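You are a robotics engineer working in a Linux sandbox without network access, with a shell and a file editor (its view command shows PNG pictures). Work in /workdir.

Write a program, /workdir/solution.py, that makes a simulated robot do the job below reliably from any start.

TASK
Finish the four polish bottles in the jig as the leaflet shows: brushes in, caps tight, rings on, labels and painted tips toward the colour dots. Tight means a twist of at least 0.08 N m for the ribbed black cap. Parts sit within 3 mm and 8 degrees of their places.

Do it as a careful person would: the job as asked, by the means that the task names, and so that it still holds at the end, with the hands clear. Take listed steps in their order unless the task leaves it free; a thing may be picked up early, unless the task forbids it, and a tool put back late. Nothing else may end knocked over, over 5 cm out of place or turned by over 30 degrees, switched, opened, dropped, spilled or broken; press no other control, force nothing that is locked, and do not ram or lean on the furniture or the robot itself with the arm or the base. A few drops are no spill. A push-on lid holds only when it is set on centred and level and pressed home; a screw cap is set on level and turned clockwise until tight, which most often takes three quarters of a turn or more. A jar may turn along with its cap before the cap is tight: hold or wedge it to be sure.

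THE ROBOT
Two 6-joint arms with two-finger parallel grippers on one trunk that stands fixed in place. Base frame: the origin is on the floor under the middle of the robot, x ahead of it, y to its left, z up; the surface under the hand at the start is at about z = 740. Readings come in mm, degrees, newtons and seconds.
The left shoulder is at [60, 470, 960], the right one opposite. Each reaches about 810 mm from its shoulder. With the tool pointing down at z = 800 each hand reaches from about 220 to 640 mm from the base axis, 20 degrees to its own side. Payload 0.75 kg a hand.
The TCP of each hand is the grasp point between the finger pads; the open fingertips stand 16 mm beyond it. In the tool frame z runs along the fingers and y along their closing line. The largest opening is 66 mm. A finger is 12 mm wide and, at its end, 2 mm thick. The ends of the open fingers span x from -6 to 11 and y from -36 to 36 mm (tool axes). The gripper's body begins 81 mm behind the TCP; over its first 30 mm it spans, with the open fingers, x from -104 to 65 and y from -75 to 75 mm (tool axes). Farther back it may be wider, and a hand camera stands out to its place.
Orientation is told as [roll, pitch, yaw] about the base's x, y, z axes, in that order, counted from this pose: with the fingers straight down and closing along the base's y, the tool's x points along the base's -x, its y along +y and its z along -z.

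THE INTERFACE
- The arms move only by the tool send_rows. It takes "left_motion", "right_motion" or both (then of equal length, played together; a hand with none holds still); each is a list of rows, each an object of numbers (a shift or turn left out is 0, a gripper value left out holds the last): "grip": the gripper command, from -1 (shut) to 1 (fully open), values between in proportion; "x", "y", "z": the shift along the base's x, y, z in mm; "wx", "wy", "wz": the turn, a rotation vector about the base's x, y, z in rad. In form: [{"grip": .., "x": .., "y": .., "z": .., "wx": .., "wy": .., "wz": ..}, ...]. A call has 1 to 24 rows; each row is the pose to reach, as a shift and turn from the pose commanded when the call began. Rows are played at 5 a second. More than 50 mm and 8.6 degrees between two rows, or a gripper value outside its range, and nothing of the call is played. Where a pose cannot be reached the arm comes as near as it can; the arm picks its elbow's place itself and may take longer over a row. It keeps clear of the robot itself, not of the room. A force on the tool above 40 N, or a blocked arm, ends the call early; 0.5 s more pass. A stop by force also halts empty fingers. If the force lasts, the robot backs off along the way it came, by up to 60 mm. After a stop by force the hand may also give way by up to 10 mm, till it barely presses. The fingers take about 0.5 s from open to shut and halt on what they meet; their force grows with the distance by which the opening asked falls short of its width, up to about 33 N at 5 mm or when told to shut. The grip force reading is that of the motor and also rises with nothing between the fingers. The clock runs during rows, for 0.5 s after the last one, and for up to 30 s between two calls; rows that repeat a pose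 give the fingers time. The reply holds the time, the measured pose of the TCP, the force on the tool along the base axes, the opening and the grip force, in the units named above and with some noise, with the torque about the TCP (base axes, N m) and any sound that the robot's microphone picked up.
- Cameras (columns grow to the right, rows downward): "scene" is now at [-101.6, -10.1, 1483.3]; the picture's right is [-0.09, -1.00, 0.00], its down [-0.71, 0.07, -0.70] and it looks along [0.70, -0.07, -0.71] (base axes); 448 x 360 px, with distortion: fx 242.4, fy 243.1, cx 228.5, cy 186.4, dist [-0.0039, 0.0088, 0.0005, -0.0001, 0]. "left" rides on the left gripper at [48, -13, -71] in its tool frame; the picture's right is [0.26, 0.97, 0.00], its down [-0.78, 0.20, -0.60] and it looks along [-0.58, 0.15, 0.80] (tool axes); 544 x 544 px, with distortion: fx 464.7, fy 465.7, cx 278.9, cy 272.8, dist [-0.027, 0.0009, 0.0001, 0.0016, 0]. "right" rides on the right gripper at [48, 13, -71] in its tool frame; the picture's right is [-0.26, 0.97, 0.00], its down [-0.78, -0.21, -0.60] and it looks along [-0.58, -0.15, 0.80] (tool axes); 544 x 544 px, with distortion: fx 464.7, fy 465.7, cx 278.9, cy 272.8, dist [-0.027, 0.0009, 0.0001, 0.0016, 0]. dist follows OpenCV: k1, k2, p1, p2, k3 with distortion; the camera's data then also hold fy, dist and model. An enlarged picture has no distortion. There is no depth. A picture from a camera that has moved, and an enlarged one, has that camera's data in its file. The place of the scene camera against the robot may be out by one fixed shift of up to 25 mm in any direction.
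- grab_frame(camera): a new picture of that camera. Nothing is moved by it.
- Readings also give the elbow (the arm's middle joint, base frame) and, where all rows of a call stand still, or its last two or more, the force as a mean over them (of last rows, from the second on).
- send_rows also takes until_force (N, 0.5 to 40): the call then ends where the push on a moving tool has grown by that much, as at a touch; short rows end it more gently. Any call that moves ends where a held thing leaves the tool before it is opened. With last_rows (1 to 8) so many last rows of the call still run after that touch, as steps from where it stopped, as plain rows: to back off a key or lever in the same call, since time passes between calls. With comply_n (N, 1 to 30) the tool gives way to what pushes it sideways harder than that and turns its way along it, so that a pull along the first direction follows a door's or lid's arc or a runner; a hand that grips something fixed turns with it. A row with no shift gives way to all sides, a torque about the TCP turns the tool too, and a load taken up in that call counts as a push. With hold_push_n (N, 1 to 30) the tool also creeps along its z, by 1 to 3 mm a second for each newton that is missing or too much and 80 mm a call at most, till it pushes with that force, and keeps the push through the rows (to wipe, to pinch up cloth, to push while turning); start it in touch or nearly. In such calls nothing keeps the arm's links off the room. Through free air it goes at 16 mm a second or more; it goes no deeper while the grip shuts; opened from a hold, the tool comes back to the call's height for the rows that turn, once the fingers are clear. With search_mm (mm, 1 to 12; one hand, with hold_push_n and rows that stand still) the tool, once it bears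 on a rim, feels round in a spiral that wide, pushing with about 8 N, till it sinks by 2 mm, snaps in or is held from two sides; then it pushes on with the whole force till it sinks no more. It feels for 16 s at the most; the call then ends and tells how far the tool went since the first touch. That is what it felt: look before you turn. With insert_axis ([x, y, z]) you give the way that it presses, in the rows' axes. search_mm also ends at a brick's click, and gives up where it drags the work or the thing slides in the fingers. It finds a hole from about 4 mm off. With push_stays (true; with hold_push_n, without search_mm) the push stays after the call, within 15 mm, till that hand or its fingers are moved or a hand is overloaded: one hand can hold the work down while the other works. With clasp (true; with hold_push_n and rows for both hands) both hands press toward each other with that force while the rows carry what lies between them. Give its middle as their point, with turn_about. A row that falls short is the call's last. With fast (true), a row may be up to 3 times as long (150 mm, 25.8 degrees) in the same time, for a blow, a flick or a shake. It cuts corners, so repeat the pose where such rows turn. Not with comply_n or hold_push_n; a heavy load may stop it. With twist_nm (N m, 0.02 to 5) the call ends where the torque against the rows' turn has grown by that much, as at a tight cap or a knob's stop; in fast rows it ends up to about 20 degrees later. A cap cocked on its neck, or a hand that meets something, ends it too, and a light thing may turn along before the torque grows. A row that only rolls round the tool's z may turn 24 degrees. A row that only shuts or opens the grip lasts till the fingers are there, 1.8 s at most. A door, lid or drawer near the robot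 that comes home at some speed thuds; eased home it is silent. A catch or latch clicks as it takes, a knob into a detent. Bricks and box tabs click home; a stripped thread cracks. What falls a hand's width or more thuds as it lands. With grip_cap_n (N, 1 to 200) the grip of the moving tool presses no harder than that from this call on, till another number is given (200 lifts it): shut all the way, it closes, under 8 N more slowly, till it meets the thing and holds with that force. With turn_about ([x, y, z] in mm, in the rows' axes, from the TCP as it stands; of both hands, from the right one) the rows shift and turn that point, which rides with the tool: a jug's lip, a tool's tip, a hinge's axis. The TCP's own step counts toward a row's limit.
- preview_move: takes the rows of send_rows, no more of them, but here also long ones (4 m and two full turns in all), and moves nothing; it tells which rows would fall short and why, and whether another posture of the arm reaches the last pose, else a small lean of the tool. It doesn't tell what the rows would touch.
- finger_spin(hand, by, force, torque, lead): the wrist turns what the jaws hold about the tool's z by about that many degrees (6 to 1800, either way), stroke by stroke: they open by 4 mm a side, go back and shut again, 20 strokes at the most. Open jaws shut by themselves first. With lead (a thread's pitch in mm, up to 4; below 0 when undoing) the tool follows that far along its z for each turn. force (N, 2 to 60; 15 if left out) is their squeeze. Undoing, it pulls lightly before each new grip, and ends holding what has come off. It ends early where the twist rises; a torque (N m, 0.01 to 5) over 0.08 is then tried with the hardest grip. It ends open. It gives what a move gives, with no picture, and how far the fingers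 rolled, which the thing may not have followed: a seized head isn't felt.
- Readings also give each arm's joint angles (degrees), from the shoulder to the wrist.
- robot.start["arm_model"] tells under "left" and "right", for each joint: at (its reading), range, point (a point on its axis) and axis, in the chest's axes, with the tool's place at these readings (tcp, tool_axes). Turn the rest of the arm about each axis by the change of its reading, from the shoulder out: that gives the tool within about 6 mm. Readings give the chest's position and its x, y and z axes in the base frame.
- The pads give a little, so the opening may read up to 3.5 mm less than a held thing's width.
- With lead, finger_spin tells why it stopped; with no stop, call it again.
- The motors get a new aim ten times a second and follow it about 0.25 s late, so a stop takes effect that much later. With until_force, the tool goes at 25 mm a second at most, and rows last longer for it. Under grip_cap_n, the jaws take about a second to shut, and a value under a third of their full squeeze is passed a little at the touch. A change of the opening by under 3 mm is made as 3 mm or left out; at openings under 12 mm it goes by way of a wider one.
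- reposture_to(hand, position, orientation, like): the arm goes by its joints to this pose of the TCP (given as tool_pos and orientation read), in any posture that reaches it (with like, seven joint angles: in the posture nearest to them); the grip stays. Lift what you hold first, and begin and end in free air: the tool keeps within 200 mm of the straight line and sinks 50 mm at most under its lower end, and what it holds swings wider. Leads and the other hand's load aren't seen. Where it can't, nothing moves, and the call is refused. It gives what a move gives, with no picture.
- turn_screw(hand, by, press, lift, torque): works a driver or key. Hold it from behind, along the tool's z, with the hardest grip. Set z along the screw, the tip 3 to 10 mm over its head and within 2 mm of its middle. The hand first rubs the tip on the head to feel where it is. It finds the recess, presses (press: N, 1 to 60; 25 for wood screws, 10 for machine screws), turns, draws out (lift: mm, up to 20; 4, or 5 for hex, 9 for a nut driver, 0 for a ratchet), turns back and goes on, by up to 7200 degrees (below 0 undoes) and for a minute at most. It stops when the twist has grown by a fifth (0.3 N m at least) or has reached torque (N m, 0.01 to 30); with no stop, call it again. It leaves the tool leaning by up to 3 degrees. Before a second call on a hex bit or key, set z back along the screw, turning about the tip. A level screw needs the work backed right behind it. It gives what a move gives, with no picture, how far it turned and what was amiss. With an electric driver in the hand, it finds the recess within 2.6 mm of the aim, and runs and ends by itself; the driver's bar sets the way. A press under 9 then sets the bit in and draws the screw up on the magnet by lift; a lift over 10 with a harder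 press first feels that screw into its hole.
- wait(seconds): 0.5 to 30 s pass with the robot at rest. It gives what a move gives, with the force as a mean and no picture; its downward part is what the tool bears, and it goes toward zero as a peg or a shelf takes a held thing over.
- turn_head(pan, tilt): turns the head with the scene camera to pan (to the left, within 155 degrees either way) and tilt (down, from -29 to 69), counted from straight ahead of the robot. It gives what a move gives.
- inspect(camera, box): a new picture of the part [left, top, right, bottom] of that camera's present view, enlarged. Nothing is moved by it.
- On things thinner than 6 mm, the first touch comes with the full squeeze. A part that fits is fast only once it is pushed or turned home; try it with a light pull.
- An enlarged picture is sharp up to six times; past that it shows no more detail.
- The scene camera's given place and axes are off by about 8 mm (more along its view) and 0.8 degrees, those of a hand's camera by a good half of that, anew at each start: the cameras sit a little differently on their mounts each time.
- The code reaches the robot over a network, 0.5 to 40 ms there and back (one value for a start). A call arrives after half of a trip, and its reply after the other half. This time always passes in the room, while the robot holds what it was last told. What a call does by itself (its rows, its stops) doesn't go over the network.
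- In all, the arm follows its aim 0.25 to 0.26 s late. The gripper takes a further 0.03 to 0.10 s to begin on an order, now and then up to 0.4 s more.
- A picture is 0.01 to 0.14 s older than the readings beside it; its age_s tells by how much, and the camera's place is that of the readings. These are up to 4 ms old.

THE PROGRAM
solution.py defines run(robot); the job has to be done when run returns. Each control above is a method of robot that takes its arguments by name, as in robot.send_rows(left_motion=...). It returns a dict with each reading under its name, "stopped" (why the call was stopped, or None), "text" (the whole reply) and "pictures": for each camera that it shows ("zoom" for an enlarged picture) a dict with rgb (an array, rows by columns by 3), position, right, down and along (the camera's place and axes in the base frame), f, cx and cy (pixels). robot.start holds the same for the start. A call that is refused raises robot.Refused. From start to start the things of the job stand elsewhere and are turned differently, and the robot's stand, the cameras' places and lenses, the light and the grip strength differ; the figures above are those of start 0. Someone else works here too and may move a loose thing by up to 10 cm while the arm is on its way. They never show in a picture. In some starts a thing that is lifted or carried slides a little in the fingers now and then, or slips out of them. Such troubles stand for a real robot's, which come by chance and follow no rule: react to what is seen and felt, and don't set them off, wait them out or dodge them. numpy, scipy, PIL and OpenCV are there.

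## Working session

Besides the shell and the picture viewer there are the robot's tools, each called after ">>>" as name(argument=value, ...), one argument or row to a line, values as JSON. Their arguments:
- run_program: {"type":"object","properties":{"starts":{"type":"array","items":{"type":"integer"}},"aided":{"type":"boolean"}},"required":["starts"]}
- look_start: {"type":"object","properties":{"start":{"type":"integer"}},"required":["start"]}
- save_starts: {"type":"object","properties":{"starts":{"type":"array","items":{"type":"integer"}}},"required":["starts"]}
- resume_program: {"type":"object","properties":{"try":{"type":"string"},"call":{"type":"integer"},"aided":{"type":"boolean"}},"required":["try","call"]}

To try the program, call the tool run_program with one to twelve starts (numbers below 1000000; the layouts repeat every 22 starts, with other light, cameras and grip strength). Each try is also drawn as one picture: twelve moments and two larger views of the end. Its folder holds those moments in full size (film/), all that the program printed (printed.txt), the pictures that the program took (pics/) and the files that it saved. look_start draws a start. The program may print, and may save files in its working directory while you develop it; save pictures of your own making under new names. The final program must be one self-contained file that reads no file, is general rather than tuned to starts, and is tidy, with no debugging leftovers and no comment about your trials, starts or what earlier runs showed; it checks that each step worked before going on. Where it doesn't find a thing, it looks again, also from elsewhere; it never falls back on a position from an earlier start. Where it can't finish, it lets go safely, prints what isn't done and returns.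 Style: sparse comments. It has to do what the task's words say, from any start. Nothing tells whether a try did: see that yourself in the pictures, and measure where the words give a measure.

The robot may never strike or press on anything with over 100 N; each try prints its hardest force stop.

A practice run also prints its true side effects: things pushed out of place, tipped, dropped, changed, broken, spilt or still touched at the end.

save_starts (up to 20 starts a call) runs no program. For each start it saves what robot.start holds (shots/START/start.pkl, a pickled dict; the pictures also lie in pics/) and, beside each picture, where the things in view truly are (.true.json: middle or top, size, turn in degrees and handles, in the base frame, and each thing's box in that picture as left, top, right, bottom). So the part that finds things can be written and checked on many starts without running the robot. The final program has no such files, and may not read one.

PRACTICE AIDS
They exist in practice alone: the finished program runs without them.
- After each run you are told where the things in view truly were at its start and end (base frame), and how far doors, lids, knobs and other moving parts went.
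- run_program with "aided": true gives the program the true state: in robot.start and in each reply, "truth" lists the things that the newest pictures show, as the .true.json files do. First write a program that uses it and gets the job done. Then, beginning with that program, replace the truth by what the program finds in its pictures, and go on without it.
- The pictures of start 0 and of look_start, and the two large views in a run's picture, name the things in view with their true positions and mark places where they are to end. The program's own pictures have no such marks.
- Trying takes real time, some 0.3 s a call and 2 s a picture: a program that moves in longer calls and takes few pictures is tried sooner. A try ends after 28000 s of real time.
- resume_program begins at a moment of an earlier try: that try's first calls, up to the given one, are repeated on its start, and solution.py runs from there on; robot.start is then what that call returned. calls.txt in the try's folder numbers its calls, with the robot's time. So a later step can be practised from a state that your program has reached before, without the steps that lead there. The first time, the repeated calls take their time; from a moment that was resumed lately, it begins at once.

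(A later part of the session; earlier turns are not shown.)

```bash
cd /workdir && cat src/47_push.py src/60_job.py
```

```text
# ---------------------------------------------------- pushing the jig back

SIDES = np.array([flat(x, 33 * side, 0, -90 * side) for x in (-135, -72, 0, 72, 135) for side in (-1, 1)]
                 + [flat(150 * side, 0, 0, 90 + 90 * side) for side in (-1, 1)])
PUSHES = np.int32(grid(range(len(SIDES)), (-15, 0, 15), (12, 25, 45, 70, 100)))
STACK = np.vstack([shape.surface + Z * up for shape, up in ((bottle(None), 0), (ring(None), 17), (CAP, 30))])
ROW = fixture((-122, 122), (-34, 17), (JIG_TOP, JIG_TOP + 56))
SHUT = Solid(np.vstack([finger(side, 0) for side in (-1, 1)]))
BERTH, OVERLOOK = 10.0, 75.0


def poses_of(states, z=JIG_TOP):
    return np.array([flat(x, y, z, np.degrees(yaw)) for x, y, yaw in states])


def slid(states, shifts):
    """States of the jig after shifts in its own frame."""
    return np.concatenate([plane(states, shifts[..., None, :2])[..., 0, :], states[..., 2:] + shifts[..., 2:]], -1)


def astray(states, home):
    """How far the jig is from its own place, in percent of the allowed 50 mm and 30 degrees."""
    return 100 * np.hypot(norm(states[..., :2] - home[:2]) / 50, wrap(np.degrees(states[..., 2] - home[2])) / 30)


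def pushed(side, slant, length, spin_radius=95):
    """The shifts, in its own frame, through which the jig slides under a push of steady direction on a side."""
    at, force = SIDES[side][:3, 3], turn(Z * slant) @ SIDES[side][:3, 0]
    spin = np.cross(at, force) / spin_radius ** 2
    runs = np.linspace(0, length / norm(force + np.cross(spin, at)), 9)
    shifts = [turn(np.degrees(spin * run / 2)) @ force * run * np.sinc(spin[2] * run / 2 / np.pi) for run in runs]
    return np.array(shifts) + np.outer(runs, spin)


@functools.cache
def touches(side):
    """Tool poses in the jig's frame at which the shut fingers touch a side, clear of the bottles; and their costs."""
    axes = POSTURES[(POSTURES[:, 0, 2] > -0.05) & (POSTURES[:, 2, 2] < -0.6)]
    points = carried(poses_from(0 * Z, axes), finger_points(0))
    rise = -15 - points[..., 2].min(1)
    foremost = np.where(points[..., 2] + rise[:, None] < 1, points[..., 0], -np.inf).argmax(1)
    tools = SIDES[side] @ poses_from(np.c_[-points[np.arange(len(axes)), foremost, :2], rise], axes)
    stacks = np.vstack([STACK + seat for seat in BOTTLE_SEATS if norm(seat - SIDES[side][:3, 3]) < 90])
    spare = np.minimum([SHUT.distance(apply(inv(tool), stacks)).min() for tool in tools],
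                       room(shifted(tools, Z * JIG_TOP), HAND_BODY, [ROW]) - 6)
    tools, spare = tools[spare > 6], spare[spare > 6]
    marks = carried(np.linalg.inv(shifted(tools, Z * OVERLOOK)), np.vstack([mark.points for mark in JIG.marks]))
    shown = (angle(marks - LENS, np.array([-0.6, 0, 0.8])) < 29) & (angle(marks - LENS, np.array([-0.8, 0, 0.6])) > 20)
    return tools, 10 * ramp(spare, 22, 6) + 3 * ramp(shown.sum(1), 90, 20)


def handling(arms, states, side, bodies, every=1):
    """How awkward it is to touch a side, by arm, state of the jig and way of touching; infinite if it cannot be."""
    jigs, (tools, costs) = poses_of(states), touches(side)
    tools = jigs[:, None] @ shifted(tools[::every], -BERTH * SIDES[side][:3, 0])
    return np.array([hemmed(tools, costs[::every] + strain(arm, tools, OVERLOOK), bodies) for arm in arms])


def plan_push(arms, T, home, bodies):
    """The first of the pushes that bring the jig home: the arm, the side, the tool's pose on the jig and the shifts."""
    clearance, shifts = clearance_from(bodies), np.array([pushed(*push) for push in PUSHES])
    states, spent, firsts, best = state_of(T)[None], np.zeros(1), [None], (astray(state_of(T), home), None)
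    for _ in range(5):
        ease = np.array([handling(arms, states, side, bodies, 3).min((0, 2)) for side in range(len(SIDES))])
        push, parent = np.nonzero(np.isfinite(ease[PUSHES[:, 0]]))
        tracks = slid(states[parent, None], shifts[push])
        wanted = np.minimum(clearance(states), 13)[parent, None] + PUSHES[push, 2:] * np.linspace(0, 0.25, 9)
        squeeze = np.maximum(wanted - clearance(tracks), 0).max(1)
        spent = spent[parent] + 4 + 0.02 * PUSHES[push, 2] + 0.1 * np.abs(PUSHES[push, 1]) + 3 * squeeze
        left, options = astray(tracks[:, -1], home), []
        for i in cheapest(tracks[:, -1], spent + left + 2 * ease[PUSHES[push, 0], parent], 50):
            side = PUSHES[push[i], 0]
            costs = handling(arms, tracks[i, ::4], side, bodies).max(1)
            number, way = np.unravel_index(costs.argmin(), costs.shape)
            if np.isfinite(costs.min()):
                first = firsts[parent[i]] or (arms[number], side, touches(side)[0][way], shifts[push[i]])
                options.append((spent[i] + 2 * costs.min() + left[i], tracks[i, -1], left[i], first))
        options = sorted(options, key=lambda option: option[0])[:20]
        if not options:
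            break
        totals, states, left, firsts = zip(*options)
        states, spent = np.array(states), np.subtract(totals, left)
        best = min(best, (totals[0], firsts[0]), key=lambda option: option[0])
    return best[1]


# ----------------------------------------------------------------- the job

STEPS = ("bottle", "brush", "cap", "ring")
TIGHT = 0.08
THREAD = 8.0
SHORTFALLS = {"bottle": 4.0, "brush": 4.0, "cap": 9.0, "ring": 32.0}
SNAGS = {"bottle": (0, 0), "brush": (0, 0), "cap": (3, 10), "ring": (12, 41)}
STROKES = {"bottle": POCKET_DEPTH, "brush": 39.0, "cap": 18.0, "ring": 38.0}
ENDS = {"bottle": -24.0, "brush": -26.0, "cap": -18.0, "ring": -5.0}


def lift_of(part):
    """How far a part has to rise before it is free."""
    return 52.0 if part.racked or (part.kind == "ring" and part.at[2] > JIG_TOP + 12) else 25.0


def leans(part):
    return part.kind == "cap" and 0.2 < abs(part.T[2, 2]) < 0.95


class Job(Bench):
    home = None

    def prepare(self):
        self.find_jig()
        for arm in self.arms:
            self.calibrate(arm, 3)
        self.survey()
        self.home = state_of(self.jig.T)

    def loose(self):
        return [body for body in self.things(self.jig) if getattr(body, "slot", None) is None]

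    def bring_jig(self):
        """Draws the jig to where the arms can work upright over it."""
        pulls = 0
        while remoteness(state_of(self.jig.T)) > (20 if pulls else 30) and pulls < 7:
            slots = [slot for slot in range(4) if all(part.slot != slot for part in self.parts)]
            number, slot, end = plan_pull(self.jig.T, slots, self.loose() + [STAND])
            self.pull(self.arms[number], slot, end)
            pulls += 1
        if pulls:
            for arm in self.arms:
                self.calibrate(arm, 3)

    def pull(self, arm, slot, end):
        """Hooks the shut fingers into a pocket and draws it to a point."""
        def hook(at, z):
            out = at - arm.shoulder[:2]
            R = aim(heading(out), np.degrees(np.arcsin(np.clip((norm(out) - 570) / 200, 0, 0.6))))
            return pose(np.r_[at, z] - R @ (PAD[0], 0, 12), R)

        self.go(arm, arm.joints(hook(apply(self.jig.T, POCKETS[slot])[:2], JIG_TOP + 55)))
        seen = self.sight_jig(arm.look())
        if not seen:
            self.find_jig(self.jig.at[:2])
            return self.calibrate(arm, 2)
        start, top = apply(seen.T, POCKETS[slot])[:2], apply(seen.T, POCKETS[slot])[2]
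        arm.set_opening(0, 2)
        arm.line(hook(start, top + 22), 12)
        arm.settle(hook(start, top + 12), within=2)
        arm.line(hook(start, top - 7), 6)
        if arm.miss(hook(start, top - 7))[2] > -6:
            end = end + unit(end - start) * 11
            for at in np.linspace(start, end, int(norm(end - start) / 30) + 2)[1:]:
                step = arm.miss(hook(at, top - 7))
                step[2] = max(0.7 * step[2], min(arm.push() - 8, 0))
                if norm(step[:2]) > 55 or not arm.nudge(step, rows=4):
                    break
            arm.nudge(np.r_[unit(start - end) * 8, 0, 0, 0, 0])
        arm.slack, arm.order = np.zeros(6), arm.nominal(arm.q + sag(arm.q))
        arm.follow(arm.sweep(raised(arm, arm.q, 60)))
        arm.set_opening(66, 0)
        self.find_jig(dragged(state_of(self.jig.T)[None], POCKETS[[slot]], end[None], 95)[-1, 0, :2])

    def return_jig(self):
        """Pushes the jig back to where it stood."""
        self.find_jig(self.jig.at[:2])
        self.find_boards()
        for _ in range(12):
            if astray(state_of(self.jig.T), self.home) < 40:
                return
            push = plan_push(self.arms, self.jig.T, self.home, self.fixtures + self.loose())
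            if not push:
                break
            self.push(*push)
            self.find_jig(self.jig.at[:2])
        if astray(state_of(self.jig.T), self.home) > 85:
            raise Trouble("the jig cannot be pushed to its place")

    def push(self, arm, side, touch, shifts):
        """Sets the shut fingers down beside the jig and slides it along."""
        def tool(jig, back=0.0, up=0.0):
            return jig @ shifted(touch, Z * up - back * SIDES[side][:3, 0])

        arm.set_opening(0, 1)
        self.go(arm, arm.joints(tool(self.jig.T, BERTH, OVERLOOK)))
        seen = self.sight_jig(arm.look()) or self.sight_jig(self.head.look(self.jig.at, 165))
        if not seen:
            return
        start = shifted(self.jig.T, Z * (seen.T[2, 3] - JIG_TOP))
        arm.line(tool(start, BERTH, OVERLOOK - 15), hold=0)
        arm.settle(tool(start, BERTH, OVERLOOK - 22), within=2)
        if arm.line(tool(start, BERTH), 7) and arm.miss(tool(start, BERTH))[2] > -6:
            for jig in start @ poses_of(shifts[::2], 0):
                if not arm.line(tool(jig), 6, free=False):
                    break
                self.put_jig(jig)
            arm.line(shifted(arm.tool(), -1.3 * BERTH * (self.jig.T @ SIDES[side])[:3, 0]), 6)
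        self.lift(arm, OVERLOOK)

    # ---- taking a part

    def spots(self, arm, part):
        """Free places on the table where the arm can change its grasp."""
        places = grid(range(270, 421, 25), np.arange(190, 431, 25) * arm.side, [TABLE + 4])
        places = places[np.abs(norm((places - arm.shoulder)[:, :2]) - 375) < 45]
        free = distances(places, self.obstacles(part), 95, -np.inf)
        free += 40 * (part.grasped > 2) * self.random.random(len(free))
        first = free.argmax()
        second = np.argmax(free - 30 * ramp(norm(places - places[first]), 90, 30))
        return places[[first, second], :2]

    def goals(self, kind, slot, base=None):
        """The poses in which a part counts as placed."""
        if base is None:
            base = self.jig.T @ pose(BOTTLE_SEATS[slot])
        yaws = heading(self.jig.T[:3, 0]) + around(15 if kind in ("brush", "cap") else 360)
        return np.array([flat(*base[:2, 3], base[2, 3] + SEATS[kind], yaw) for yaw in yaws])

    def placed(self, kind, slot):
        return next((part for part in self.parts if (part.kind, part.slot) == (kind, slot)), None)

    def plan(self, part, slot, direct=True):
        goals = self.goals(part.kind, slot)
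        if not part.oriented:
            goals = np.array([quarter(goals[0], k) for k in range(4)])
        for slant in (0, 10, 20):
            moves = [plan_move(arm, part, goals, self.spots(arm, part), self.obstacles(part), lift_of(part), slant,
                               direct and part.oriented)
                     for arm in self.arms if norm(part.at - arm.shoulder) < 800]
            if any(moves):
                return min(filter(None, moves), key=lambda move: move.cost)
        part.located = False
        raise Trouble(f"no way to grasp the {part.kind}")

    def faces_front(self, view, part, T):
        """Whether nothing in a picture speaks against the label being on the -y side."""
        signs = label_signs(view, T, part.colour, self.things(part))
        return signs[0] > signs[1:].max() - 0.5

    def grasp(self, part, move):
        arm = move.arm
        stand_off = part.T @ move.reach @ STAND_OFF
        wide = room(stand_off[None], hand_points(66), self.obstacles())[0] > 12
        if abs(arm.opening - (66 if wide else move.opening)) > 3:
            arm.set_opening(66 if wide else move.opening, 1)
        self.go(arm, arm.joints(stand_off))
        view = arm.look(part.at, part.shape.radius + 25)
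        level = levelled(part.shape, part.T, 2) is not None
        cov = spread(5, 5, 2.5, *[0.7 if level else 4] * 2, 5)
        fit = max((Fit([view] + part.views, part.shape, part.T, cov, self.things(part), reach) for reach in (2.5, 6)),
                  key=lambda fit: fit.score)
        end_on = part.kind == "cap" and abs(unit(view.eye - part.at) @ part.T[:3, 2]) > 0.96
        if not fit.count or fit.scores[0] < (0.35 if end_on or part.kind == "brush" else 0.5):
            part.located = False
            raise Trouble(f"the {part.kind} has moved")
        part.T = fit.T
        if part.kind == "bottle" and part.oriented and not self.faces_front(view, part, fit.T):
            part.located = part.oriented = False
            raise Trouble("the label is on another side")
        tool = part.T @ move.reach
        if abs(arm.opening - move.opening) > 3:
            arm.set_opening(move.opening, 1)
        arm.line(tool @ pose(Z * -32), 12, hold=0)
        arm.settle(tool @ pose(Z * -26), onward=tool[:3, 2], within=1.2, tries=3)
        part.located, part.views = False, []
        if not arm.line(tool, 6, free=False):
            raise Trouble("the hand met something")
        for _ in range(2):
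            miss = arm.miss(tool)
            if abs(miss[2]) > 1.5 or norm(miss[:2]) > 2.5:
                arm.nudge(np.r_[np.clip(miss[:3], -5, 5) * 0.8, 0, 0, 0])
        before = arm.tool()
        arm.set_opening(0, 3)
        if abs(arm.opening - move.width + 1) > 3.5:
            raise Trouble(f"the fingers missed the {part.kind}")
        arm.load, arm.held = part, inv(move.grasp)
        part.grasped += 1
        arm.held[[0, 2], 3] += apply(inv(before), part.at)[[0, 2]] - inv(move.reach)[[0, 2], 3]

    def lift(self, arm, height):
        up = arm.tool(raised(arm, arm.q, height))
        if not arm.line(up, 8):
            raise Trouble(f"the {arm.name} arm was stopped: {arm.stopped}")

    def sight_load(self, arm, view, tool=None):
        """Measures how the part sits in the fingers, in which it may have slid or swung."""
        def fit_from(step, reach):
            fit = Fit([view], part.shape, tool @ moved(arm.held, step, PAD), cov, (), reach)
            fit.worth = fit.score * (fit.count >= 28) - 0.05 * any(step) - abs(step[4]) / 500
            return fit

        part, tool = arm.load, arm.tool() if tool is None else tool
        axes = block_diag(tool[:3, :3], tool[:3, :3])
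        cov = axes @ spread(3, 0.5, 3, 1.5, 6, 1.5) @ axes.T
        steps = [np.r_[0, 0, 0, Y * swing] for swing in range(-77, 78, 7)]
        steps += [np.r_[x, 0, z, 0, 0, 0] for x, z, _ in circle(7, 0, 6)]
        fit = max([fit_from(np.zeros(6), 2)] + [fit_from(step, 4.5) for step in steps], key=lambda fit: fit.worth)
< truncated lines 298-388 >
...gmin()]

    def rock(self, arm, T, point):
        """Keeps a light push on a part that has snagged and works it sideways till it sinks on."""
        back = unit(arm.miss(T, point)[:2])
        aside = back[::-1] * (1, -1)
        for step in (back * 6, aside * 5, aside * -10, aside * 5 - back * 11, back * 5):
            before = arm.miss(T, point)[2]
            arm.nudge(np.r_[step, arm.push() - 5, 0, 0, 0], point, 3)
            if arm.miss(T, point)[2] > before + 2:
                return True
        return False

    def take_aim(self, arm, slot, above):
        """Brings the held part near its place and measures both; tells the tool pose that seats it."""
        part, shown = arm.load, False
        for _ in range(3):
            held, target = arm.held, self.easiest(arm, self.goals(part.kind, slot))
            self.go(arm, self.outlook(arm, shifted(target @ inv(held), above), slot))
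            view = arm.look()
            if not (self.sight_load(arm, view) or shown):
                shown = True
                self.show_load(arm)
            elif norm(gap(arm.held, held)[3:]) < 8:
                load = Body(part.shape, arm.tool() @ arm.held)
                base = self.sight_stack(view, slot, [load])
                if base is None:
                    raise Trouble("the jig has moved")
                goals = self.goals(part.kind, slot, base)
                return goals[np.argmax(goals[:, :3, 0] @ load.T[:3, 0])] @ inv(arm.held)
        raise Trouble(f"the {part.kind} does not stay put in the fingers")

    def leave(self, arm, slot):
        """Lets go of a part that is in its place."""
        arm.load.slot, arm.load.seat = slot, inv(self.jig.T) @ self.goals(arm.load.kind, slot)[0]
        self.let_go(arm)
        self.put_jig(self.jig.T)

    def twirl(self, arm, slot):
        """Turns a ring on its bottle till its tip points the right way."""
        for _ in range(2):
            by = wrap(heading(self.jig.T[:3, 0]) - heading((arm.tool() @ arm.held)[:3, 0]))
            arm.nudge(np.r_[0, 0, 0, Z * by], arm.held[:3, 3], int(abs(by) / 5) + 1)
        self.leave(arm, slot)

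    def insert(self, arm, slot):
        """Lowers the held part into its place and lets it go."""
        kind = arm.load.kind
        above = Z * (STROKES[kind] + 4)
        for count in range(3):
            aside = self.random.choice(circle(1.3, 0, 8)) * (count * arm.load.tries > 0)
            tool = shifted(self.take_aim(arm, slot, above), aside)
            point = apply(arm.held, Z * ENDS[kind])
            arm.line(shifted(tool, above + Z * 10), hold=0)
            arm.settle(shifted(tool, above), point)
            short = self.lower(arm, tool, point)
            for _ in range(3):
                if SNAGS[kind][0] < short < SNAGS[kind][1] and not arm.dropped():
                    self.rock(arm, tool, point)
                    short = self.lower(arm, tool, point)
            if short < SHORTFALLS[kind] or arm.dropped():
                return self.leave(arm, slot)
            arm.line(shifted(tool, above + Z * 10))
        raise Trouble(f"the {kind} does not go in")

    def sight_seated(self, view, part, goal):
        """The fit of a part at its place; a ring may point any way, or hang higher on the cap."""
        def best(tries, worth):
            return max((Fit([view], part.shape, T, cov, self.things(part), reach) for T, reach in tries), key=worth)

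        def spun(*heights):
            return [(goal @ flat(0, 0, up, spin), 3) for up, spin in grid(heights, around(12))]

        cov, plain = spread(1, 1, 3, 3, 3, 12 if part.kind == "ring" else 3), [(goal, 2), (goal, 5)]
        if part.kind != "ring":
            return best(plain, lambda fit: fit.score)
        seated, hanging = (best(tries, lambda fit: fit.evidence) for tries in (plain + spun(0), spun(9, 18, 27)))
        return hanging if hanging.evidence > seated.evidence + 5 else seated

    def confirm(self, part):
        """Looks whether a part sits in its place and faces the right way; if not, it counts as loose again."""
        arm, views, sightings = self.nearer(part.at), [], []
        front = -self.jig.T[None, :3, 1] if part.kind == "bottle" else None
        slant = 10 if part.kind == "ring" else 42  # from the side, a ring's tip blends in with its bottle
        for _ in range(3):
            views.append(self.watch(arm, part, views, front, slant))
            base = self.sight_stack(views[-1], part.slot)
            if base is None:
                continue
            goal = self.goals(part.kind, part.slot, base)[0]
            fit = self.sight_seated(views[-1], part, goal)
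            sightings.append((fit, views[-1]))
            if fit.score < 0.55 or (part.kind != "brush" and (fit.count < 18 or fit.cov[5, 5] > 2)):
                continue
            off = gap(fit.T, goal)
            if part.kind == "ring" and abs(off[5]) > 3:
                break
            facing = part.kind != "bottle" or (abs(off[5]) < 4 and self.faces_front(views[-1], part, fit.T))
            if facing and norm(off[:3]) < 2.3 and norm(off[3:5]) < 6:
                part.done = True
                return
        if not sightings:
            raise Trouble("the jig has moved")
        fit, view = max(sightings, key=lambda sighting: sighting[0].evidence)
        if fit.score < 0.55 or part.kind == "brush":
            self.doubt(part)
        level = levelled(part.shape, fit.T, 5)
        part.slot, part.T, part.views = None, fit.T if level is None else level, [view]
        part.located = part.oriented = part.kind == "ring"
        raise Trouble(f"the {part.kind} does not sit right")

    def doubt(self, part):
        """Looks elsewhere for a part that does not show in its place. If it is not found, it gets another check."""
        self.parts.remove(part)
        self.lost, part.tries, known = part.at[:2], part.tries + 1, list(self.parts)
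        self.survey(part.kind)
        for other in [other for other in self.parts if other not in known and not other.racked]:
            self.attempt(self.locate, other)
        (self.parts if self.missing(part.kind) and part.tries < 3 else self.doubted).append(part)
        raise Trouble(f"the {part.kind} does not show in its place")

    # ---- screwing the caps down

    def sight_cap(self, view, cap):
        """The place of a cap's bottle in a picture and the pose of the cap, which may be cocked."""
        base = self.sight_stack(view, cap.slot)
        if base is None:
            raise Trouble("the jig has moved")
        at = base[:3, 3]
        guesses = [pose(at + Z * height) for height in (31, 38)]
        guesses += [moved(pose(at + Z * (39 + lean / 4)), np.r_[0, 0, 0, axis], at + Z * (21 + lean / 4))
                    for lean in (11, 21, 31) for axis in circle(lean, 0, 3 + lean // 2)]
        fits = [Fit([view], CAP, T, spread(1, 1, 3, 4, 4, 1), self.things(cap), 3) for T in guesses]
        fit = max(fits, key=lambda fit: fit.score - angle(fit.T[:3, 2], Z) / 250)
        if fit.score < 0.45:
            self.doubt(cap)
        return at, fit.T

    def grip_cap(self, arm, at, roll):
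        """Rolls the open fingers back and shuts them on the cap."""
        arm.set_opening(36, 2)
        arm.roll(roll - arm.q[5])
        arm.nudge(np.r_[(at - apply(arm.tool(), Z * 8)) * 0.7, 0, 0, 0])
        arm.set_opening(0, 3)
        if abs(arm.opening - 19) > 3:
            raise Trouble("the fingers missed the cap")

    def stroke(self, arm, idle):
        """Turns the cap till the wrist's range ends or the twist rises; tells the second highest rise."""
        rises = []
        while arm.q[5] < (160 if rises else 140) and len(rises) < 7:
            if not arm.roll(6 if rises else 16, sink=0 if rises else 0.15):
                raise Trouble(f"the {arm.name} arm was stopped: {arm.stopped}")
            rise = arm.twist - np.median(idle)
            if rises or rise > 1.3 * TIGHT:
                rises.append(rise)
            else:
                idle.append(arm.twist)
        return sorted(rises + [0.0, 0.0])[-2]

    def screw(self, arm, at):
        """Straightens the cap with two pinches and turns it till the fingers slide on it; tells the twist."""
        idle, twists = [], [0.0]
        for _ in range(5):
            arm.roll(6)
            idle.append(arm.twist)
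        for roll in (20, -70):
            self.grip_cap(arm, at, roll)
        for _ in range(7):
            self.grip_cap(arm, at, -158)
            twists.append(self.stroke(arm, idle))
            if max(twists) > 2 * TIGHT or np.sum(np.array(twists) > TIGHT) == 3:
                break
        arm.set_opening(36, 2)
        return max(twists)

    def tighten(self, cap):
        arm = self.nearer(cap.at)
        axes = aim(heading(cap.at - arm.shoulder), 0, 30 * cap.tries)
        arm.set_opening(66, 1)
        self.go(arm, arm.joints(pose(cap.at + Z * 58, axes)))
        base, seen = self.sight_cap(arm.look(), cap)
        at, cocked = base + Z * 41, angle(seen[:3, 2], Z) > 12
        if cocked:
            axes = turn(Z * wrap(heading(seen[:3, 2]) - heading(axes[:, 1]), 180)) @ axes
            arm.line(pose(at + Z * 50, axes))
        arm.settle(pose(at + Z * 38, axes), Z * 8, within=1.0)
        if not arm.line(pose(at + Z * 8, axes), 6, free=False):
            raise Trouble("the hand met something")
        if cocked:
            arm.set_opening(22, 3)
        twist = self.screw(arm, at)
        self.lift(arm, 50)
        base, seen = self.sight_cap(self.watch(arm, cap), cap)
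        if twist < 1.5 * TIGHT or seen[2, 3] - base[2] > 34:
            raise Trouble("the cap is not tight")
        cap.done, cap.seat = True, shifted(cap.seat, -Z * THREAD)
        self.put_jig(self.jig.T)

    # ---- the whole job

    def fetch(self, kind, slot):
        """A loose part for a slot; if none is known, it is looked for."""
        tone = shape_of(kind, slot).tone
        for look in (None, self.survey, self.search, self.reconsider):
            if look:
                look(kind)
            loose = [part for part in self.parts if (part.kind, part.colour, part.slot) == (kind, tone, None)]
            if loose:
                return min(loose, key=lambda part: (part.tries, norm(part.at - self.nearer(part.at).shoulder)))
        self.parts += [part for part in self.doubted if (part.kind, part.slot) == (kind, slot)][-1:]
        raise Trouble(f"no {kind} is in sight")

    def advance(self, kind, slot):
        """Does the next thing that brings a part to its place."""
        part = self.placed(kind, slot)
        if part:
            return self.tighten(part) if kind == "cap" else self.confirm(part)
        arm = next((arm for arm in self.arms if arm.load), None)
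        if arm:
            arm.load.tries += 1
            if arm.load.oriented and arm.load.tries % 3:
                return self.insert(arm, slot)
            arm.load.oriented = False
            return self.set_down(arm)
        part = self.fetch(kind, slot)
        part.tries += 1
        if not part.located:
            self.locate(part)
        move = self.plan(part, slot)
        seated = kind == "ring" and move.final and norm(part.at - move.target[:3, 3]) < 8
        if seated:
            move.reach, move.grasp = shifted(move.reach, Z * 2.5), shifted(move.grasp, Z * 2.5)
        self.grasp(part, move)
        part.tries = 0
        if seated:
            return self.twirl(move.arm, slot)
        self.lift(move.arm, lift_of(part))
        return self.insert(move.arm, slot) if move.final else self.set_down(move.arm, move.target)

    def secure(self, cap):
        """Moves a cap that leans on the rack to the bare table, before a jog can make it roll away."""
        self.locate(cap)
        if leans(cap):
            move = self.plan(cap, 0, direct=False)
            self.grasp(cap, move)
            self.lift(move.arm, lift_of(cap))
            self.set_down(move.arm, move.target)

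    def recover(self):
        """Gets the hands free and up, and finds the jig and what has slipped out."""
        fallen = []
        for arm in self.arms:
            if arm.dropped():
                self.lost = (arm.tool() @ arm.held)[:2, 3]
                fallen.append(arm.load.kind)
                self.parts.remove(arm.load)
                arm.load = None
            if not arm.load and 3 < arm.opening < 56 and arm.grip < -0.9:
                arm.set_opening(arm.opening + 10)
            if arm.tool()[2, 3] < TABLE + 110:
                arm.line(arm.tool(raised(arm, arm.q, 55)))
        before = self.jig.T
        self.find_jig(self.jig.at[:2])
        for kind in fallen:
            self.survey(kind)
        if norm(gap(self.jig.T, before)) > 15 and not any(arm.load for arm in self.arms):
            self.bring_jig()

    def attempt(self, action, *arguments):
        try:
            action(*arguments)
            return True
        except (Trouble, ValueError) as trouble:
            self.trouble = trouble
            return False

    def finished(self, kind, slot):
        return getattr(self.placed(kind, slot), "done", False)

    def work(self):
        for action in (self.prepare, self.bring_jig):
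            if not any(self.attempt(action) for _ in range(4)):
                return
        for cap in list(filter(leans, self.parts)):
            if not self.attempt(self.secure, cap):
                self.attempt(self.recover)
                self.empty_hands()
        slots = list(range(4))
        for kind in STEPS:
            tries, slot = dict.fromkeys(slots, 0), None
            while pending := [slot for slot in slots if not self.finished(kind, slot) and tries[slot] < 24]:
                if slot not in pending or not (self.placed(kind, slot) or any(arm.load for arm in self.arms)):
                    slot = min(pending, key=lambda slot: tries[slot] // 3)
                tries[slot] += 1
                if not self.attempt(self.advance, kind, slot):
                    tries[slot] += 1
                    any(self.attempt(self.recover) for _ in range(3))
            self.empty_hands()
            slots = [slot for slot in slots if self.finished(kind, slot)]

    def empty_hands(self):
        for arm in self.arms:
            for _ in range(3):
                if arm.load and not self.attempt(self.set_down, arm):
                    self.attempt(self.recover)


def run(robot):
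    job = Job(robot)
    job.work()
    job.empty_hands()
    returned = job.home is None or any(job.attempt(job.return_jig) for _ in range(3))
    for arm in job.arms:
        job.attempt(job.park, arm)
    undone = [f"{kind} of the {colour} place" for kind in STEPS for slot, colour in enumerate(COLOURS)
              if not job.finished(kind, slot)] + ["putting the jig back"] * (not returned)
    print(f"Not done ({job.trouble}): {', '.join(undone)}." if undone else "All four bottles are finished.")
```

```bash
cd /workdir && cat src/30_arm.py src/40_space.py
```

```text
# ------------------------------------------------------- cameras and arms

def picture_pose(picture):
    axes = np.array([picture[name] for name in ("right", "down", "along")], float).T
    return pose(picture["position"], Rotation.from_matrix(axes).as_matrix())


class Camera:
    """Subclasses tell where it is, given the errors found so far."""

    def __init__(self, robot, name, sigmas):
        self.robot, self.name, self.sigmas = robot, name, np.array(sigmas, float)
        self.errors, self.cov = np.zeros(len(sigmas)), np.diag(self.sigmas ** 2)
        self.lens = robot.start["pictures"][name]
        self.size = np.array(self.lens["rgb"].shape[1::-1])
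        self.balance, self.q = white_balance(self.lens["rgb"]), None

    def screens(self):
        return []

    def pixel(self, point):
        p = apply(inv(self.place(self.q)), point)
        return self.lens["f"] * p[..., :2] / np.maximum(p[..., 2:], 1) + (self.lens["cx"], self.lens["cy"])

    def look(self, at=None, span=None):
        """The whole view, or the part of it that shows a ball of that radius."""
        corner, size = np.zeros(2), self.size
        if at is not None:
            depth = max(apply(inv(self.place(self.q)), at)[2], 1)
            size = self.size * np.clip(2 * span * self.lens["f"] / depth / self.size.min(), 1 / 6, 1)
            corner = np.clip(self.pixel(at) - size / 2, 0, self.size - size)
        box = [int(v) for v in np.round(np.r_[corner, corner + size])]
        picture = self.robot.inspect(camera=self.name, box=box)["pictures"]["zoom"]
        view = View(picture["rgb"] * self.balance, picture["f"], (picture["cx"], picture["cy"]),
                    self.place(self.q), self.screens(), self.slop)
        view.camera, view.q = self, self.q
        return view

    def doubt(self, q, about):
        """Covariance of the pose that a thing at that place seems to have."""
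        J = self.jacobian(q, about)
        return J @ self.cov @ J.T + self.jitter(q, about)

    def jitter(self, q, about):
        J = np.hstack([slides(np.eye(3)), screws(np.eye(3), self.place(q)[:3, 3], about)])
        return J @ spread(0.4, 0.4, 0.4, *[self.wobble] * 3) @ J.T


class Head(Camera):
    wobble, slop = 0.02, 4.0

    def __init__(self, robot):
        super().__init__(robot, "scene", [15, 15, 15, 0.8, 0.8, 0.8])
        self.given = picture_pose(self.lens)

    def place(self, q):
        return moved(self.given, self.errors)

    def jacobian(self, q, about):
        return np.hstack([slides(np.eye(3)), screws(np.eye(3), self.place(q)[:3, 3], about)])


PAD = np.array([3.4, 0.0, 12.0])
LENS = np.array([48.05, 0.0, -70.95])
FRICTION = np.array([0.27, 0.68, 0.42, 0.12, 0.15, 0.27])
RUN_UP = np.array([0.4, 1.2, 0.6, 1.0, 1.2, 0.8])
GIVE = np.array([0.0, 0.16, 0.15, 0.75, 0.35, 0.0])


def sag(q):
    """How far the command has to lead each joint to bear the arm's weight."""
    T, places, axes = chain(q)
    links = ((1, 0.8, places[2] / 2), (2, 0.7, (places[2] + places[3]) / 2),
             (5, 0.9, places[3] + 90 * T[:3, 2] - 5 * T[:3, 0]))
    lean = np.cross(Z, axes)
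    return GIVE * 9.81e-3 * sum(mass * np.sum((centre - places) * lean, 1) * (np.arange(6) <= last)
                                for last, mass, centre in links)


class Arm(Camera):
    """Its errors: six joint offsets, a shift of the shoulder, a step of the camera on its mount."""
    wobble, slop = 0.15, 1.5

    def __init__(self, robot, name):
        super().__init__(robot, name, [1.5, 1.5, 1.5, 3, 3, 3, 6, 6, 4, 4, 4, 4, 0.5, 0.5, 0.5])
        self.side = 1 if name == "left" else -1
        self.shoulder = np.array([60.0, 470.0 * self.side, 960.0])
        self.read(robot.start)
        self.slack, self.grip, self.sighted = np.zeros(6), 1.0, False
        self.load = self.held = None
        self.order, self.spindle = self.lead(self.q), 0 * Z
        axes = self.nominal(self.q)[:3, :3].T @ picture_pose(self.lens)[:3, :3]
        self.given = pose(LENS - Y * 12.72 * self.side, axes)

    def read(self, reply):
        R = Rotation.from_euler("xyz", reply[self.name + "_orientation"], degrees=True).as_matrix() @ DOWN
        q = joints_for(pose(np.array(reply[self.name + "_tool_pos"]) - self.shoulder, R))
        told = np.array(reply[self.name + "_joint angles"])[[0, 1, 3, 4, 5, 6]]
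        told = told * ((-1, 1, 1, -1, 1, -1) if self.side > 0 else 1)
        self.q = q if np.all(np.abs(q - told) < 1.5) else told
        self.opening = reply[self.name + "_opening"]
        self.force, self.twist = reply[self.name + "_contact_force"], reply[self.name + "_moment"][2]
        self.stopped = reply.get("stopped")

    def nominal(self, q):
        return shifted(chain(q)[0], self.shoulder)

    def lead(self, q):
        return self.nominal(q + sag(q) + FRICTION * self.slack)

    def tool(self, q=None):
        return shifted(self.nominal((self.q if q is None else q) + self.errors[:6]), self.errors[6:9])

    def joints(self, T):
        """NaN where out of reach, or where the elbow would swing out to the side, toward the wall."""
        q = joints_for(shifted(T, -self.shoulder - self.errors[6:9])) - self.errors[:6]
        swing, lean = np.radians(q[..., :1]), np.radians(q[..., 1:2])
        outward = self.side * np.sin(swing) * (UPPER_ARM[0] * np.cos(lean) + UPPER_ARM[2] * np.sin(lean))
        return np.where(outward < 55, q, np.nan)

    def mount(self):
        return moved(self.given, self.errors[9:])

    def place(self, q):
        return self.tool(q) @ self.mount()

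    def jacobian(self, q, about):
        T, places, axes = chain(q + self.errors[:6])
        return np.hstack([screws(axes, places + self.shoulder + self.errors[6:9], about), slides(np.eye(3)),
                          slides(T[:3, :3].T), screws(T[:3, :3].T, self.place(q)[:3, 3], about)])

    def screens(self):
        return [Body(fingers(self.opening), self.tool())]

    def dropped(self):
        return self.load is not None and self.opening < 3

    def play(self, orders, grips=None, **options):
        """Sends commanded poses, split up as far as the limits on rows ask."""
        rows, last = [], self.order
        for i, order in enumerate(orders):
            step = gap(order, last)
            count = int(max(norm(step[:3]) / 48, norm(step[3:]) / 8.3)) + 1
            rows += [(moved(last, step * k / count), self.grip if grips is None else grips[i])
                     for k in range(1, count + 1)]
            last = order
        for first in range(0, len(rows), 24):
            batch = rows[first:first + 24]
            steps = [gap(order, self.order) * np.r_[1, 1, 1, [np.pi / 180] * 3] for order, _ in batch]
            motion = [dict(zip(("x", "y", "z", "wx", "wy", "wz", "grip"), map(float, (*step, grip))))
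                      for step, (_, grip) in zip(steps, batch)]
            try:
                self.read(self.robot.send_rows(**{self.name + "_motion": motion}, **options))
            except self.robot.Refused as refusal:
                raise Trouble(f"a move was refused: {refusal}")
            self.order, self.grip = batch[-1]
            if self.stopped:
                self.slack = np.zeros(6)
                self.order, self.spindle = self.lead(self.q), 0.1 * Z
                return False
        return True

    def anchor(self):
        """Reckons the commanded pose anew after a free move; the spindle averages what these tell of its z axis."""
        order = self.lead(self.q)
        self.order, self.spindle = order, 0.95 * order[:3, :3].T @ self.order[:3, :3] @ self.spindle + Z

    def follow(self, path, free=True, hold=1, **options):
        """Runs through joint angles, leading each joint by its friction and its sag."""
        orders, last = [], self.q
        for q in path:
            slack = np.where(np.abs(q - last) > 0.02, np.sign(q - last), self.slack)
            reverses, self.slack = any(slack[:3] != self.slack[:3]), slack
            orders += [self.lead(last)] * (reverses and not orders) + [self.lead(q)]
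            last = q
        done = self.play(orders + orders[-1:] * hold, **options)
        if self.dropped():
            raise Trouble(f"the {self.load.kind} has slipped out")
        if free and done:
            self.anchor()
        return done

    def line(self, T, pace=8.0, **options):
        """Moves the tool straight to a pose, by that many millimetres a row."""
        start = self.tool()
        step = gap(T, start)
        shares = np.linspace(0, 1, int(max(norm(step[:3]) / pace, norm(step[3:]) / 5)) + 2)[1:]
        path = self.joints(np.array([moved(start, step * share) for share in shares]))
        path = path[np.isfinite(path).all(1)]
        if len(path) < 0.6 * len(shares):
            raise Trouble("out of reach")
        return self.follow(path, **options)

    def miss(self, T, point=PAD):
        return gap(T, self.tool(), apply(self.tool(), point))

    def push(self):
        """By how many millimetres the command lies lower than the last free move has needed."""
        return self.lead(self.q)[2, 3] - self.order[2, 3]

    def nudge(self, step, point=PAD, rows=1):
        about = apply(self.order, point)
        return self.play([moved(self.order, step * (k + 1) / rows, about) for k in range(rows)])

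    def roll(self, by, pace=8.0, sink=0.0, **options):
        """Turns the last joint alone; clockwise from above for a hand that points down."""
        step = np.r_[-Z * sink, self.order[:3, :3] @ unit(self.spindle) * by]
        count = int(abs(by) / pace + 0.99)
        return self.play([moved(self.order, step * (k + 1) / count) for k in range(count)], **options)

    def settle(self, T, point=PAD, onward=-Z, within=0.6, tries=5):
        """Runs up to a pose, each joint from the side on which it will go on, till friction leaves little miss."""
        trend = self.joints(shifted(T, onward * 15)) - self.joints(T)
        self.slack, mark = np.where(trend < -0.05, -1.0, 1.0), T
        for count in range(tries):
            q = self.joints(mark)
            if not np.isfinite(q).all():
                raise Trouble("out of reach")
            lags = [RUN_UP + 2 * FRICTION] * 2 + [RUN_UP * k for k in (0.6, 0.3, 0, 0)]
            if not self.play([self.lead(q - self.slack * lag) for lag in lags]):
                raise Trouble("the hand met something")
            miss = self.miss(T, point)
            if norm(np.cross(miss[:3], onward)) < within * (1 + 0.15 * count) and norm(miss[:3]) < 2.5:
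                break
            mark = moved(mark, miss * (0.6, 0.6, 0.6, 0.3, 0.3, 0.3), apply(mark, point))
        self.anchor()

    def sweep(self, *corners, pace=40.0):
        """Joint angles along a path through the corners, easing in and out."""
        corners = np.array([self.q, *corners])
        lengths = np.max(np.abs(np.diff(corners, axis=0)) * (10, 10, 7, 5, 5, 5), 1) + 1e-6
        run = np.r_[0, np.cumsum(lengths)]
        count = int(run[-1] / pace + 2)
        pace_of = np.minimum(1, np.minimum(np.arange(count) + 1, count - np.arange(count) - 0.6) / 2.5)
        at = np.cumsum(pace_of) / pace_of.sum() * run[-1]
        return np.stack([np.interp(at, run, corners[:, j]) for j in range(6)], 1)

    def set_opening(self, opening, hold=3, **options):
        self.play([self.order] * (1 + hold), [np.clip(opening / 33 - 1, -1, 1)] * (1 + hold), **options)


class Calibration:
    """Finds the errors of arms and cameras from pictures of the fingers and of flat things."""

    def __init__(self, cameras):
        self.cameras, self.sightings, self.places, self.marks = cameras, [], [], {}

    def mark(self, body):
        """From now on the body counts as a landmark that lies at a new place."""
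        self.marks[body] = len(self.places)
        self.places.append(body.T)

    def add(self, view, fit, body=None):
        """Takes in a fit of a landmark or, with none given, of the fingers."""
        rough = 0.8 if fit.shape.name == "board" else 0.15
        cov = np.linalg.inv(fit.info + np.eye(6) * 1e-4) + spread(rough, rough, rough, 0.1, 0.1, 0.1)
        seen = inv(view.T) @ fit.T
        self.sightings.append((view.camera, view.q, seen, cov, self.marks.get(body)))
        self.solve()
        view.renew()
        fit.T = view.T @ seen
        if body:
            body.T = self.places[self.marks[body]]

    def solve(self):
        ends = np.cumsum([0] + [len(camera.errors) for camera in self.cameras])
        spans = {camera: slice(a, b) for camera, a, b in zip(self.cameras, ends, ends[1:])}
        sigmas = np.concatenate([camera.sigmas for camera in self.cameras] + [[1e3] * 3] * len(self.places))
        level = np.eye(6)[:, [0, 1, 5]]
        for _ in range(3):
            H = np.diag(sigmas ** -2.0)
            g = H @ np.concatenate([camera.errors for camera in self.cameras] + [np.zeros(3)] * len(self.places))
            for camera, q, seen, cov, index in self.sightings:
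                seen = camera.place(q) @ seen
                about = seen[:3, 3]
                J = np.zeros((6, len(sigmas)))
                J[:, spans[camera]] = camera.jacobian(q, about)
                if index is None:
                    J[:, spans[camera]][:, :9] = 0
                    miss = -gap(camera.tool(q), seen)
                else:
                    J[:, ends[-1] + 3 * index:][:, :3] = -level
                    miss, cov = -gap(self.places[index], seen), cov + camera.jitter(q, about)
                W = np.linalg.inv(cov)
                W /= np.sqrt(1 + miss @ W @ miss / 12)
                H += J.T @ W @ J
                g += J.T @ W @ miss
            step = -np.linalg.solve(H, g)
            for camera, span in spans.items():
                camera.errors, camera.cov = camera.errors + step[span], np.linalg.inv(H[span, span])
            self.places = [moved(T, level @ d) for T, d in zip(self.places, step[ends[-1]:].reshape(-1, 3))]


# ---------------------------------------------------------------- free space

def fixture(*spans):
    return Body(Shape("fixture", [Solid(block(*spans))]), np.eye(4))


STAND = fixture((-200, 188), (-700, 700), (700, 838))
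CLUTTER = fixture((200, 800), (-500, 520), (700, 802))


def distances(points, bodies, far=30.0, floor=TABLE):
    """How far each point is from the table and the bodies, counted up to a limit."""
    cloud = points.reshape(-1, 3)
    d = np.minimum(cloud[:, 2] - floor, far)
    x, y, z = np.ascontiguousarray(cloud.T)
    for body in bodies:
        for solid in body.shape.solids:
            corners = apply(body.T, solid.points)
            low, high = corners.min(0) - far, corners.max(0) + far
            near = np.flatnonzero((z < high[2]) & (x > low[0]) & (x < high[0]) & (y > low[1]) & (y < high[1]))
            if len(near):
                d[near] = np.minimum(d[near], solid.distance(apply(inv(body.T), cloud[near])))
    return d.reshape(points.shape[:-1])


def carried(poses, points):
    return points @ np.swapaxes(poses[..., :3, :3], -1, -2) + poses[..., None, :3, 3]


def room(poses, points, bodies, far=30.0):
    """For each tool pose, the least distance of the points that ride on it."""
    return np.concatenate([distances(carried(poses[i:i + 200], points), bodies, far).min(-1)
                           for i in range(0, len(poses), 200)] + [[]])


def poses_from(places, axes):
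    T = np.zeros(np.broadcast_shapes(places.shape[:-1], axes.shape[:-2]) + (4, 4))
    T[..., :3, :3], T[..., :3, 3], T[..., 3, 3] = axes, places, 1
    return T


def raised(arm, q, height, bend=0.0):
    """Joint angles with the tool that much higher, drawn in as far as the reach and the elbow's least bend ask."""
    T = arm.tool(q)
    inward = -unit((T[:3, 3] - HAND * T[:3, 2] - arm.shoulder) * (1, 1, 0))
    for pull in (0, 4, 10, 20, 40):
        up = arm.joints(shifted(T, Z * height + inward * pull))
        if within_limits(up) and up[2] > min(bend, q[2] - 1):
            return up
    return q - np.degrees(height / 550) * np.eye(6)[1]


def route(arm, goal, points, groups, margin=22.0):
    """Corners of a low path to the joint angles that keeps clear of each group of bodies."""
    def rooms(poses):
        return np.array([room(poses, points, bodies) for bodies in groups])

    start, end = rooms(np.array([arm.tool(), arm.tool(goal)])).T[..., None] - 2
    heights = sorted(itertools.product((0, 25, 55, 90, 140), repeat=2), key=lambda h: max(h) + sum(h))
    best = (-np.inf, None)
    for first, second in heights:
        corners = np.array([arm.q, raised(arm, arm.q, first, 31), raised(arm, goal, second, 31), goal])
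        legs = [np.linspace(a, b, int(np.abs(b - a).max() / 2) + 2) for a, b in zip(corners, corners[1:])]
        poses = np.array([arm.tool(q) for q in np.vstack(legs)])
        run = np.r_[0, np.cumsum(norm(np.diff(carried(poses, circle(36, 16, 4)), axis=0)).max(1))]
        wanted = np.minimum(np.minimum(start + 0.25 * run, end + 0.25 * (run[-1] - run)), margin)
        upright = np.r_[np.ones(len(legs[0])), np.zeros(len(legs[1])), np.ones(len(legs[2]))] > 0
        wanted[:, upright] = np.minimum(np.minimum(start, end), 6)
        spare = np.min(rooms(poses) - wanted)
        if spare >= 0:
            return corners[1:]
        best = max(best, (spare, corners[1:]), key=lambda option: option[0])
    if best[0] < -12:
        raise Trouble("no clear path")
    return best[1]


POSTURES = np.array([aim(azimuth, tilt, roll) for tilt in (0, 12, 24, 36, 48, 58)
                     for azimuth in range(0, 360, 20 if tilt else 360) for roll in range(-180, 180, 20)])


def viewpoints(arm, at, distance):
    """Joint angles, tool poses and camera places from which a point shows between the fingers."""
    mount = arm.mount()
    sight = mount[:3, :3] @ unit(np.array([0, -0.12, 1]))
    eyes = at - distance * POSTURES @ sight
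    poses = poses_from(eyes - POSTURES @ mount[:3, 3], POSTURES)
    q = arm.joints(poses)
    keep = within_limits(q) & (np.abs(q[:, 3]) < 70) & (eyes[:, 2] > at[2] + 0.35 * distance)
    return q[keep], poses[keep], eyes[keep]
```

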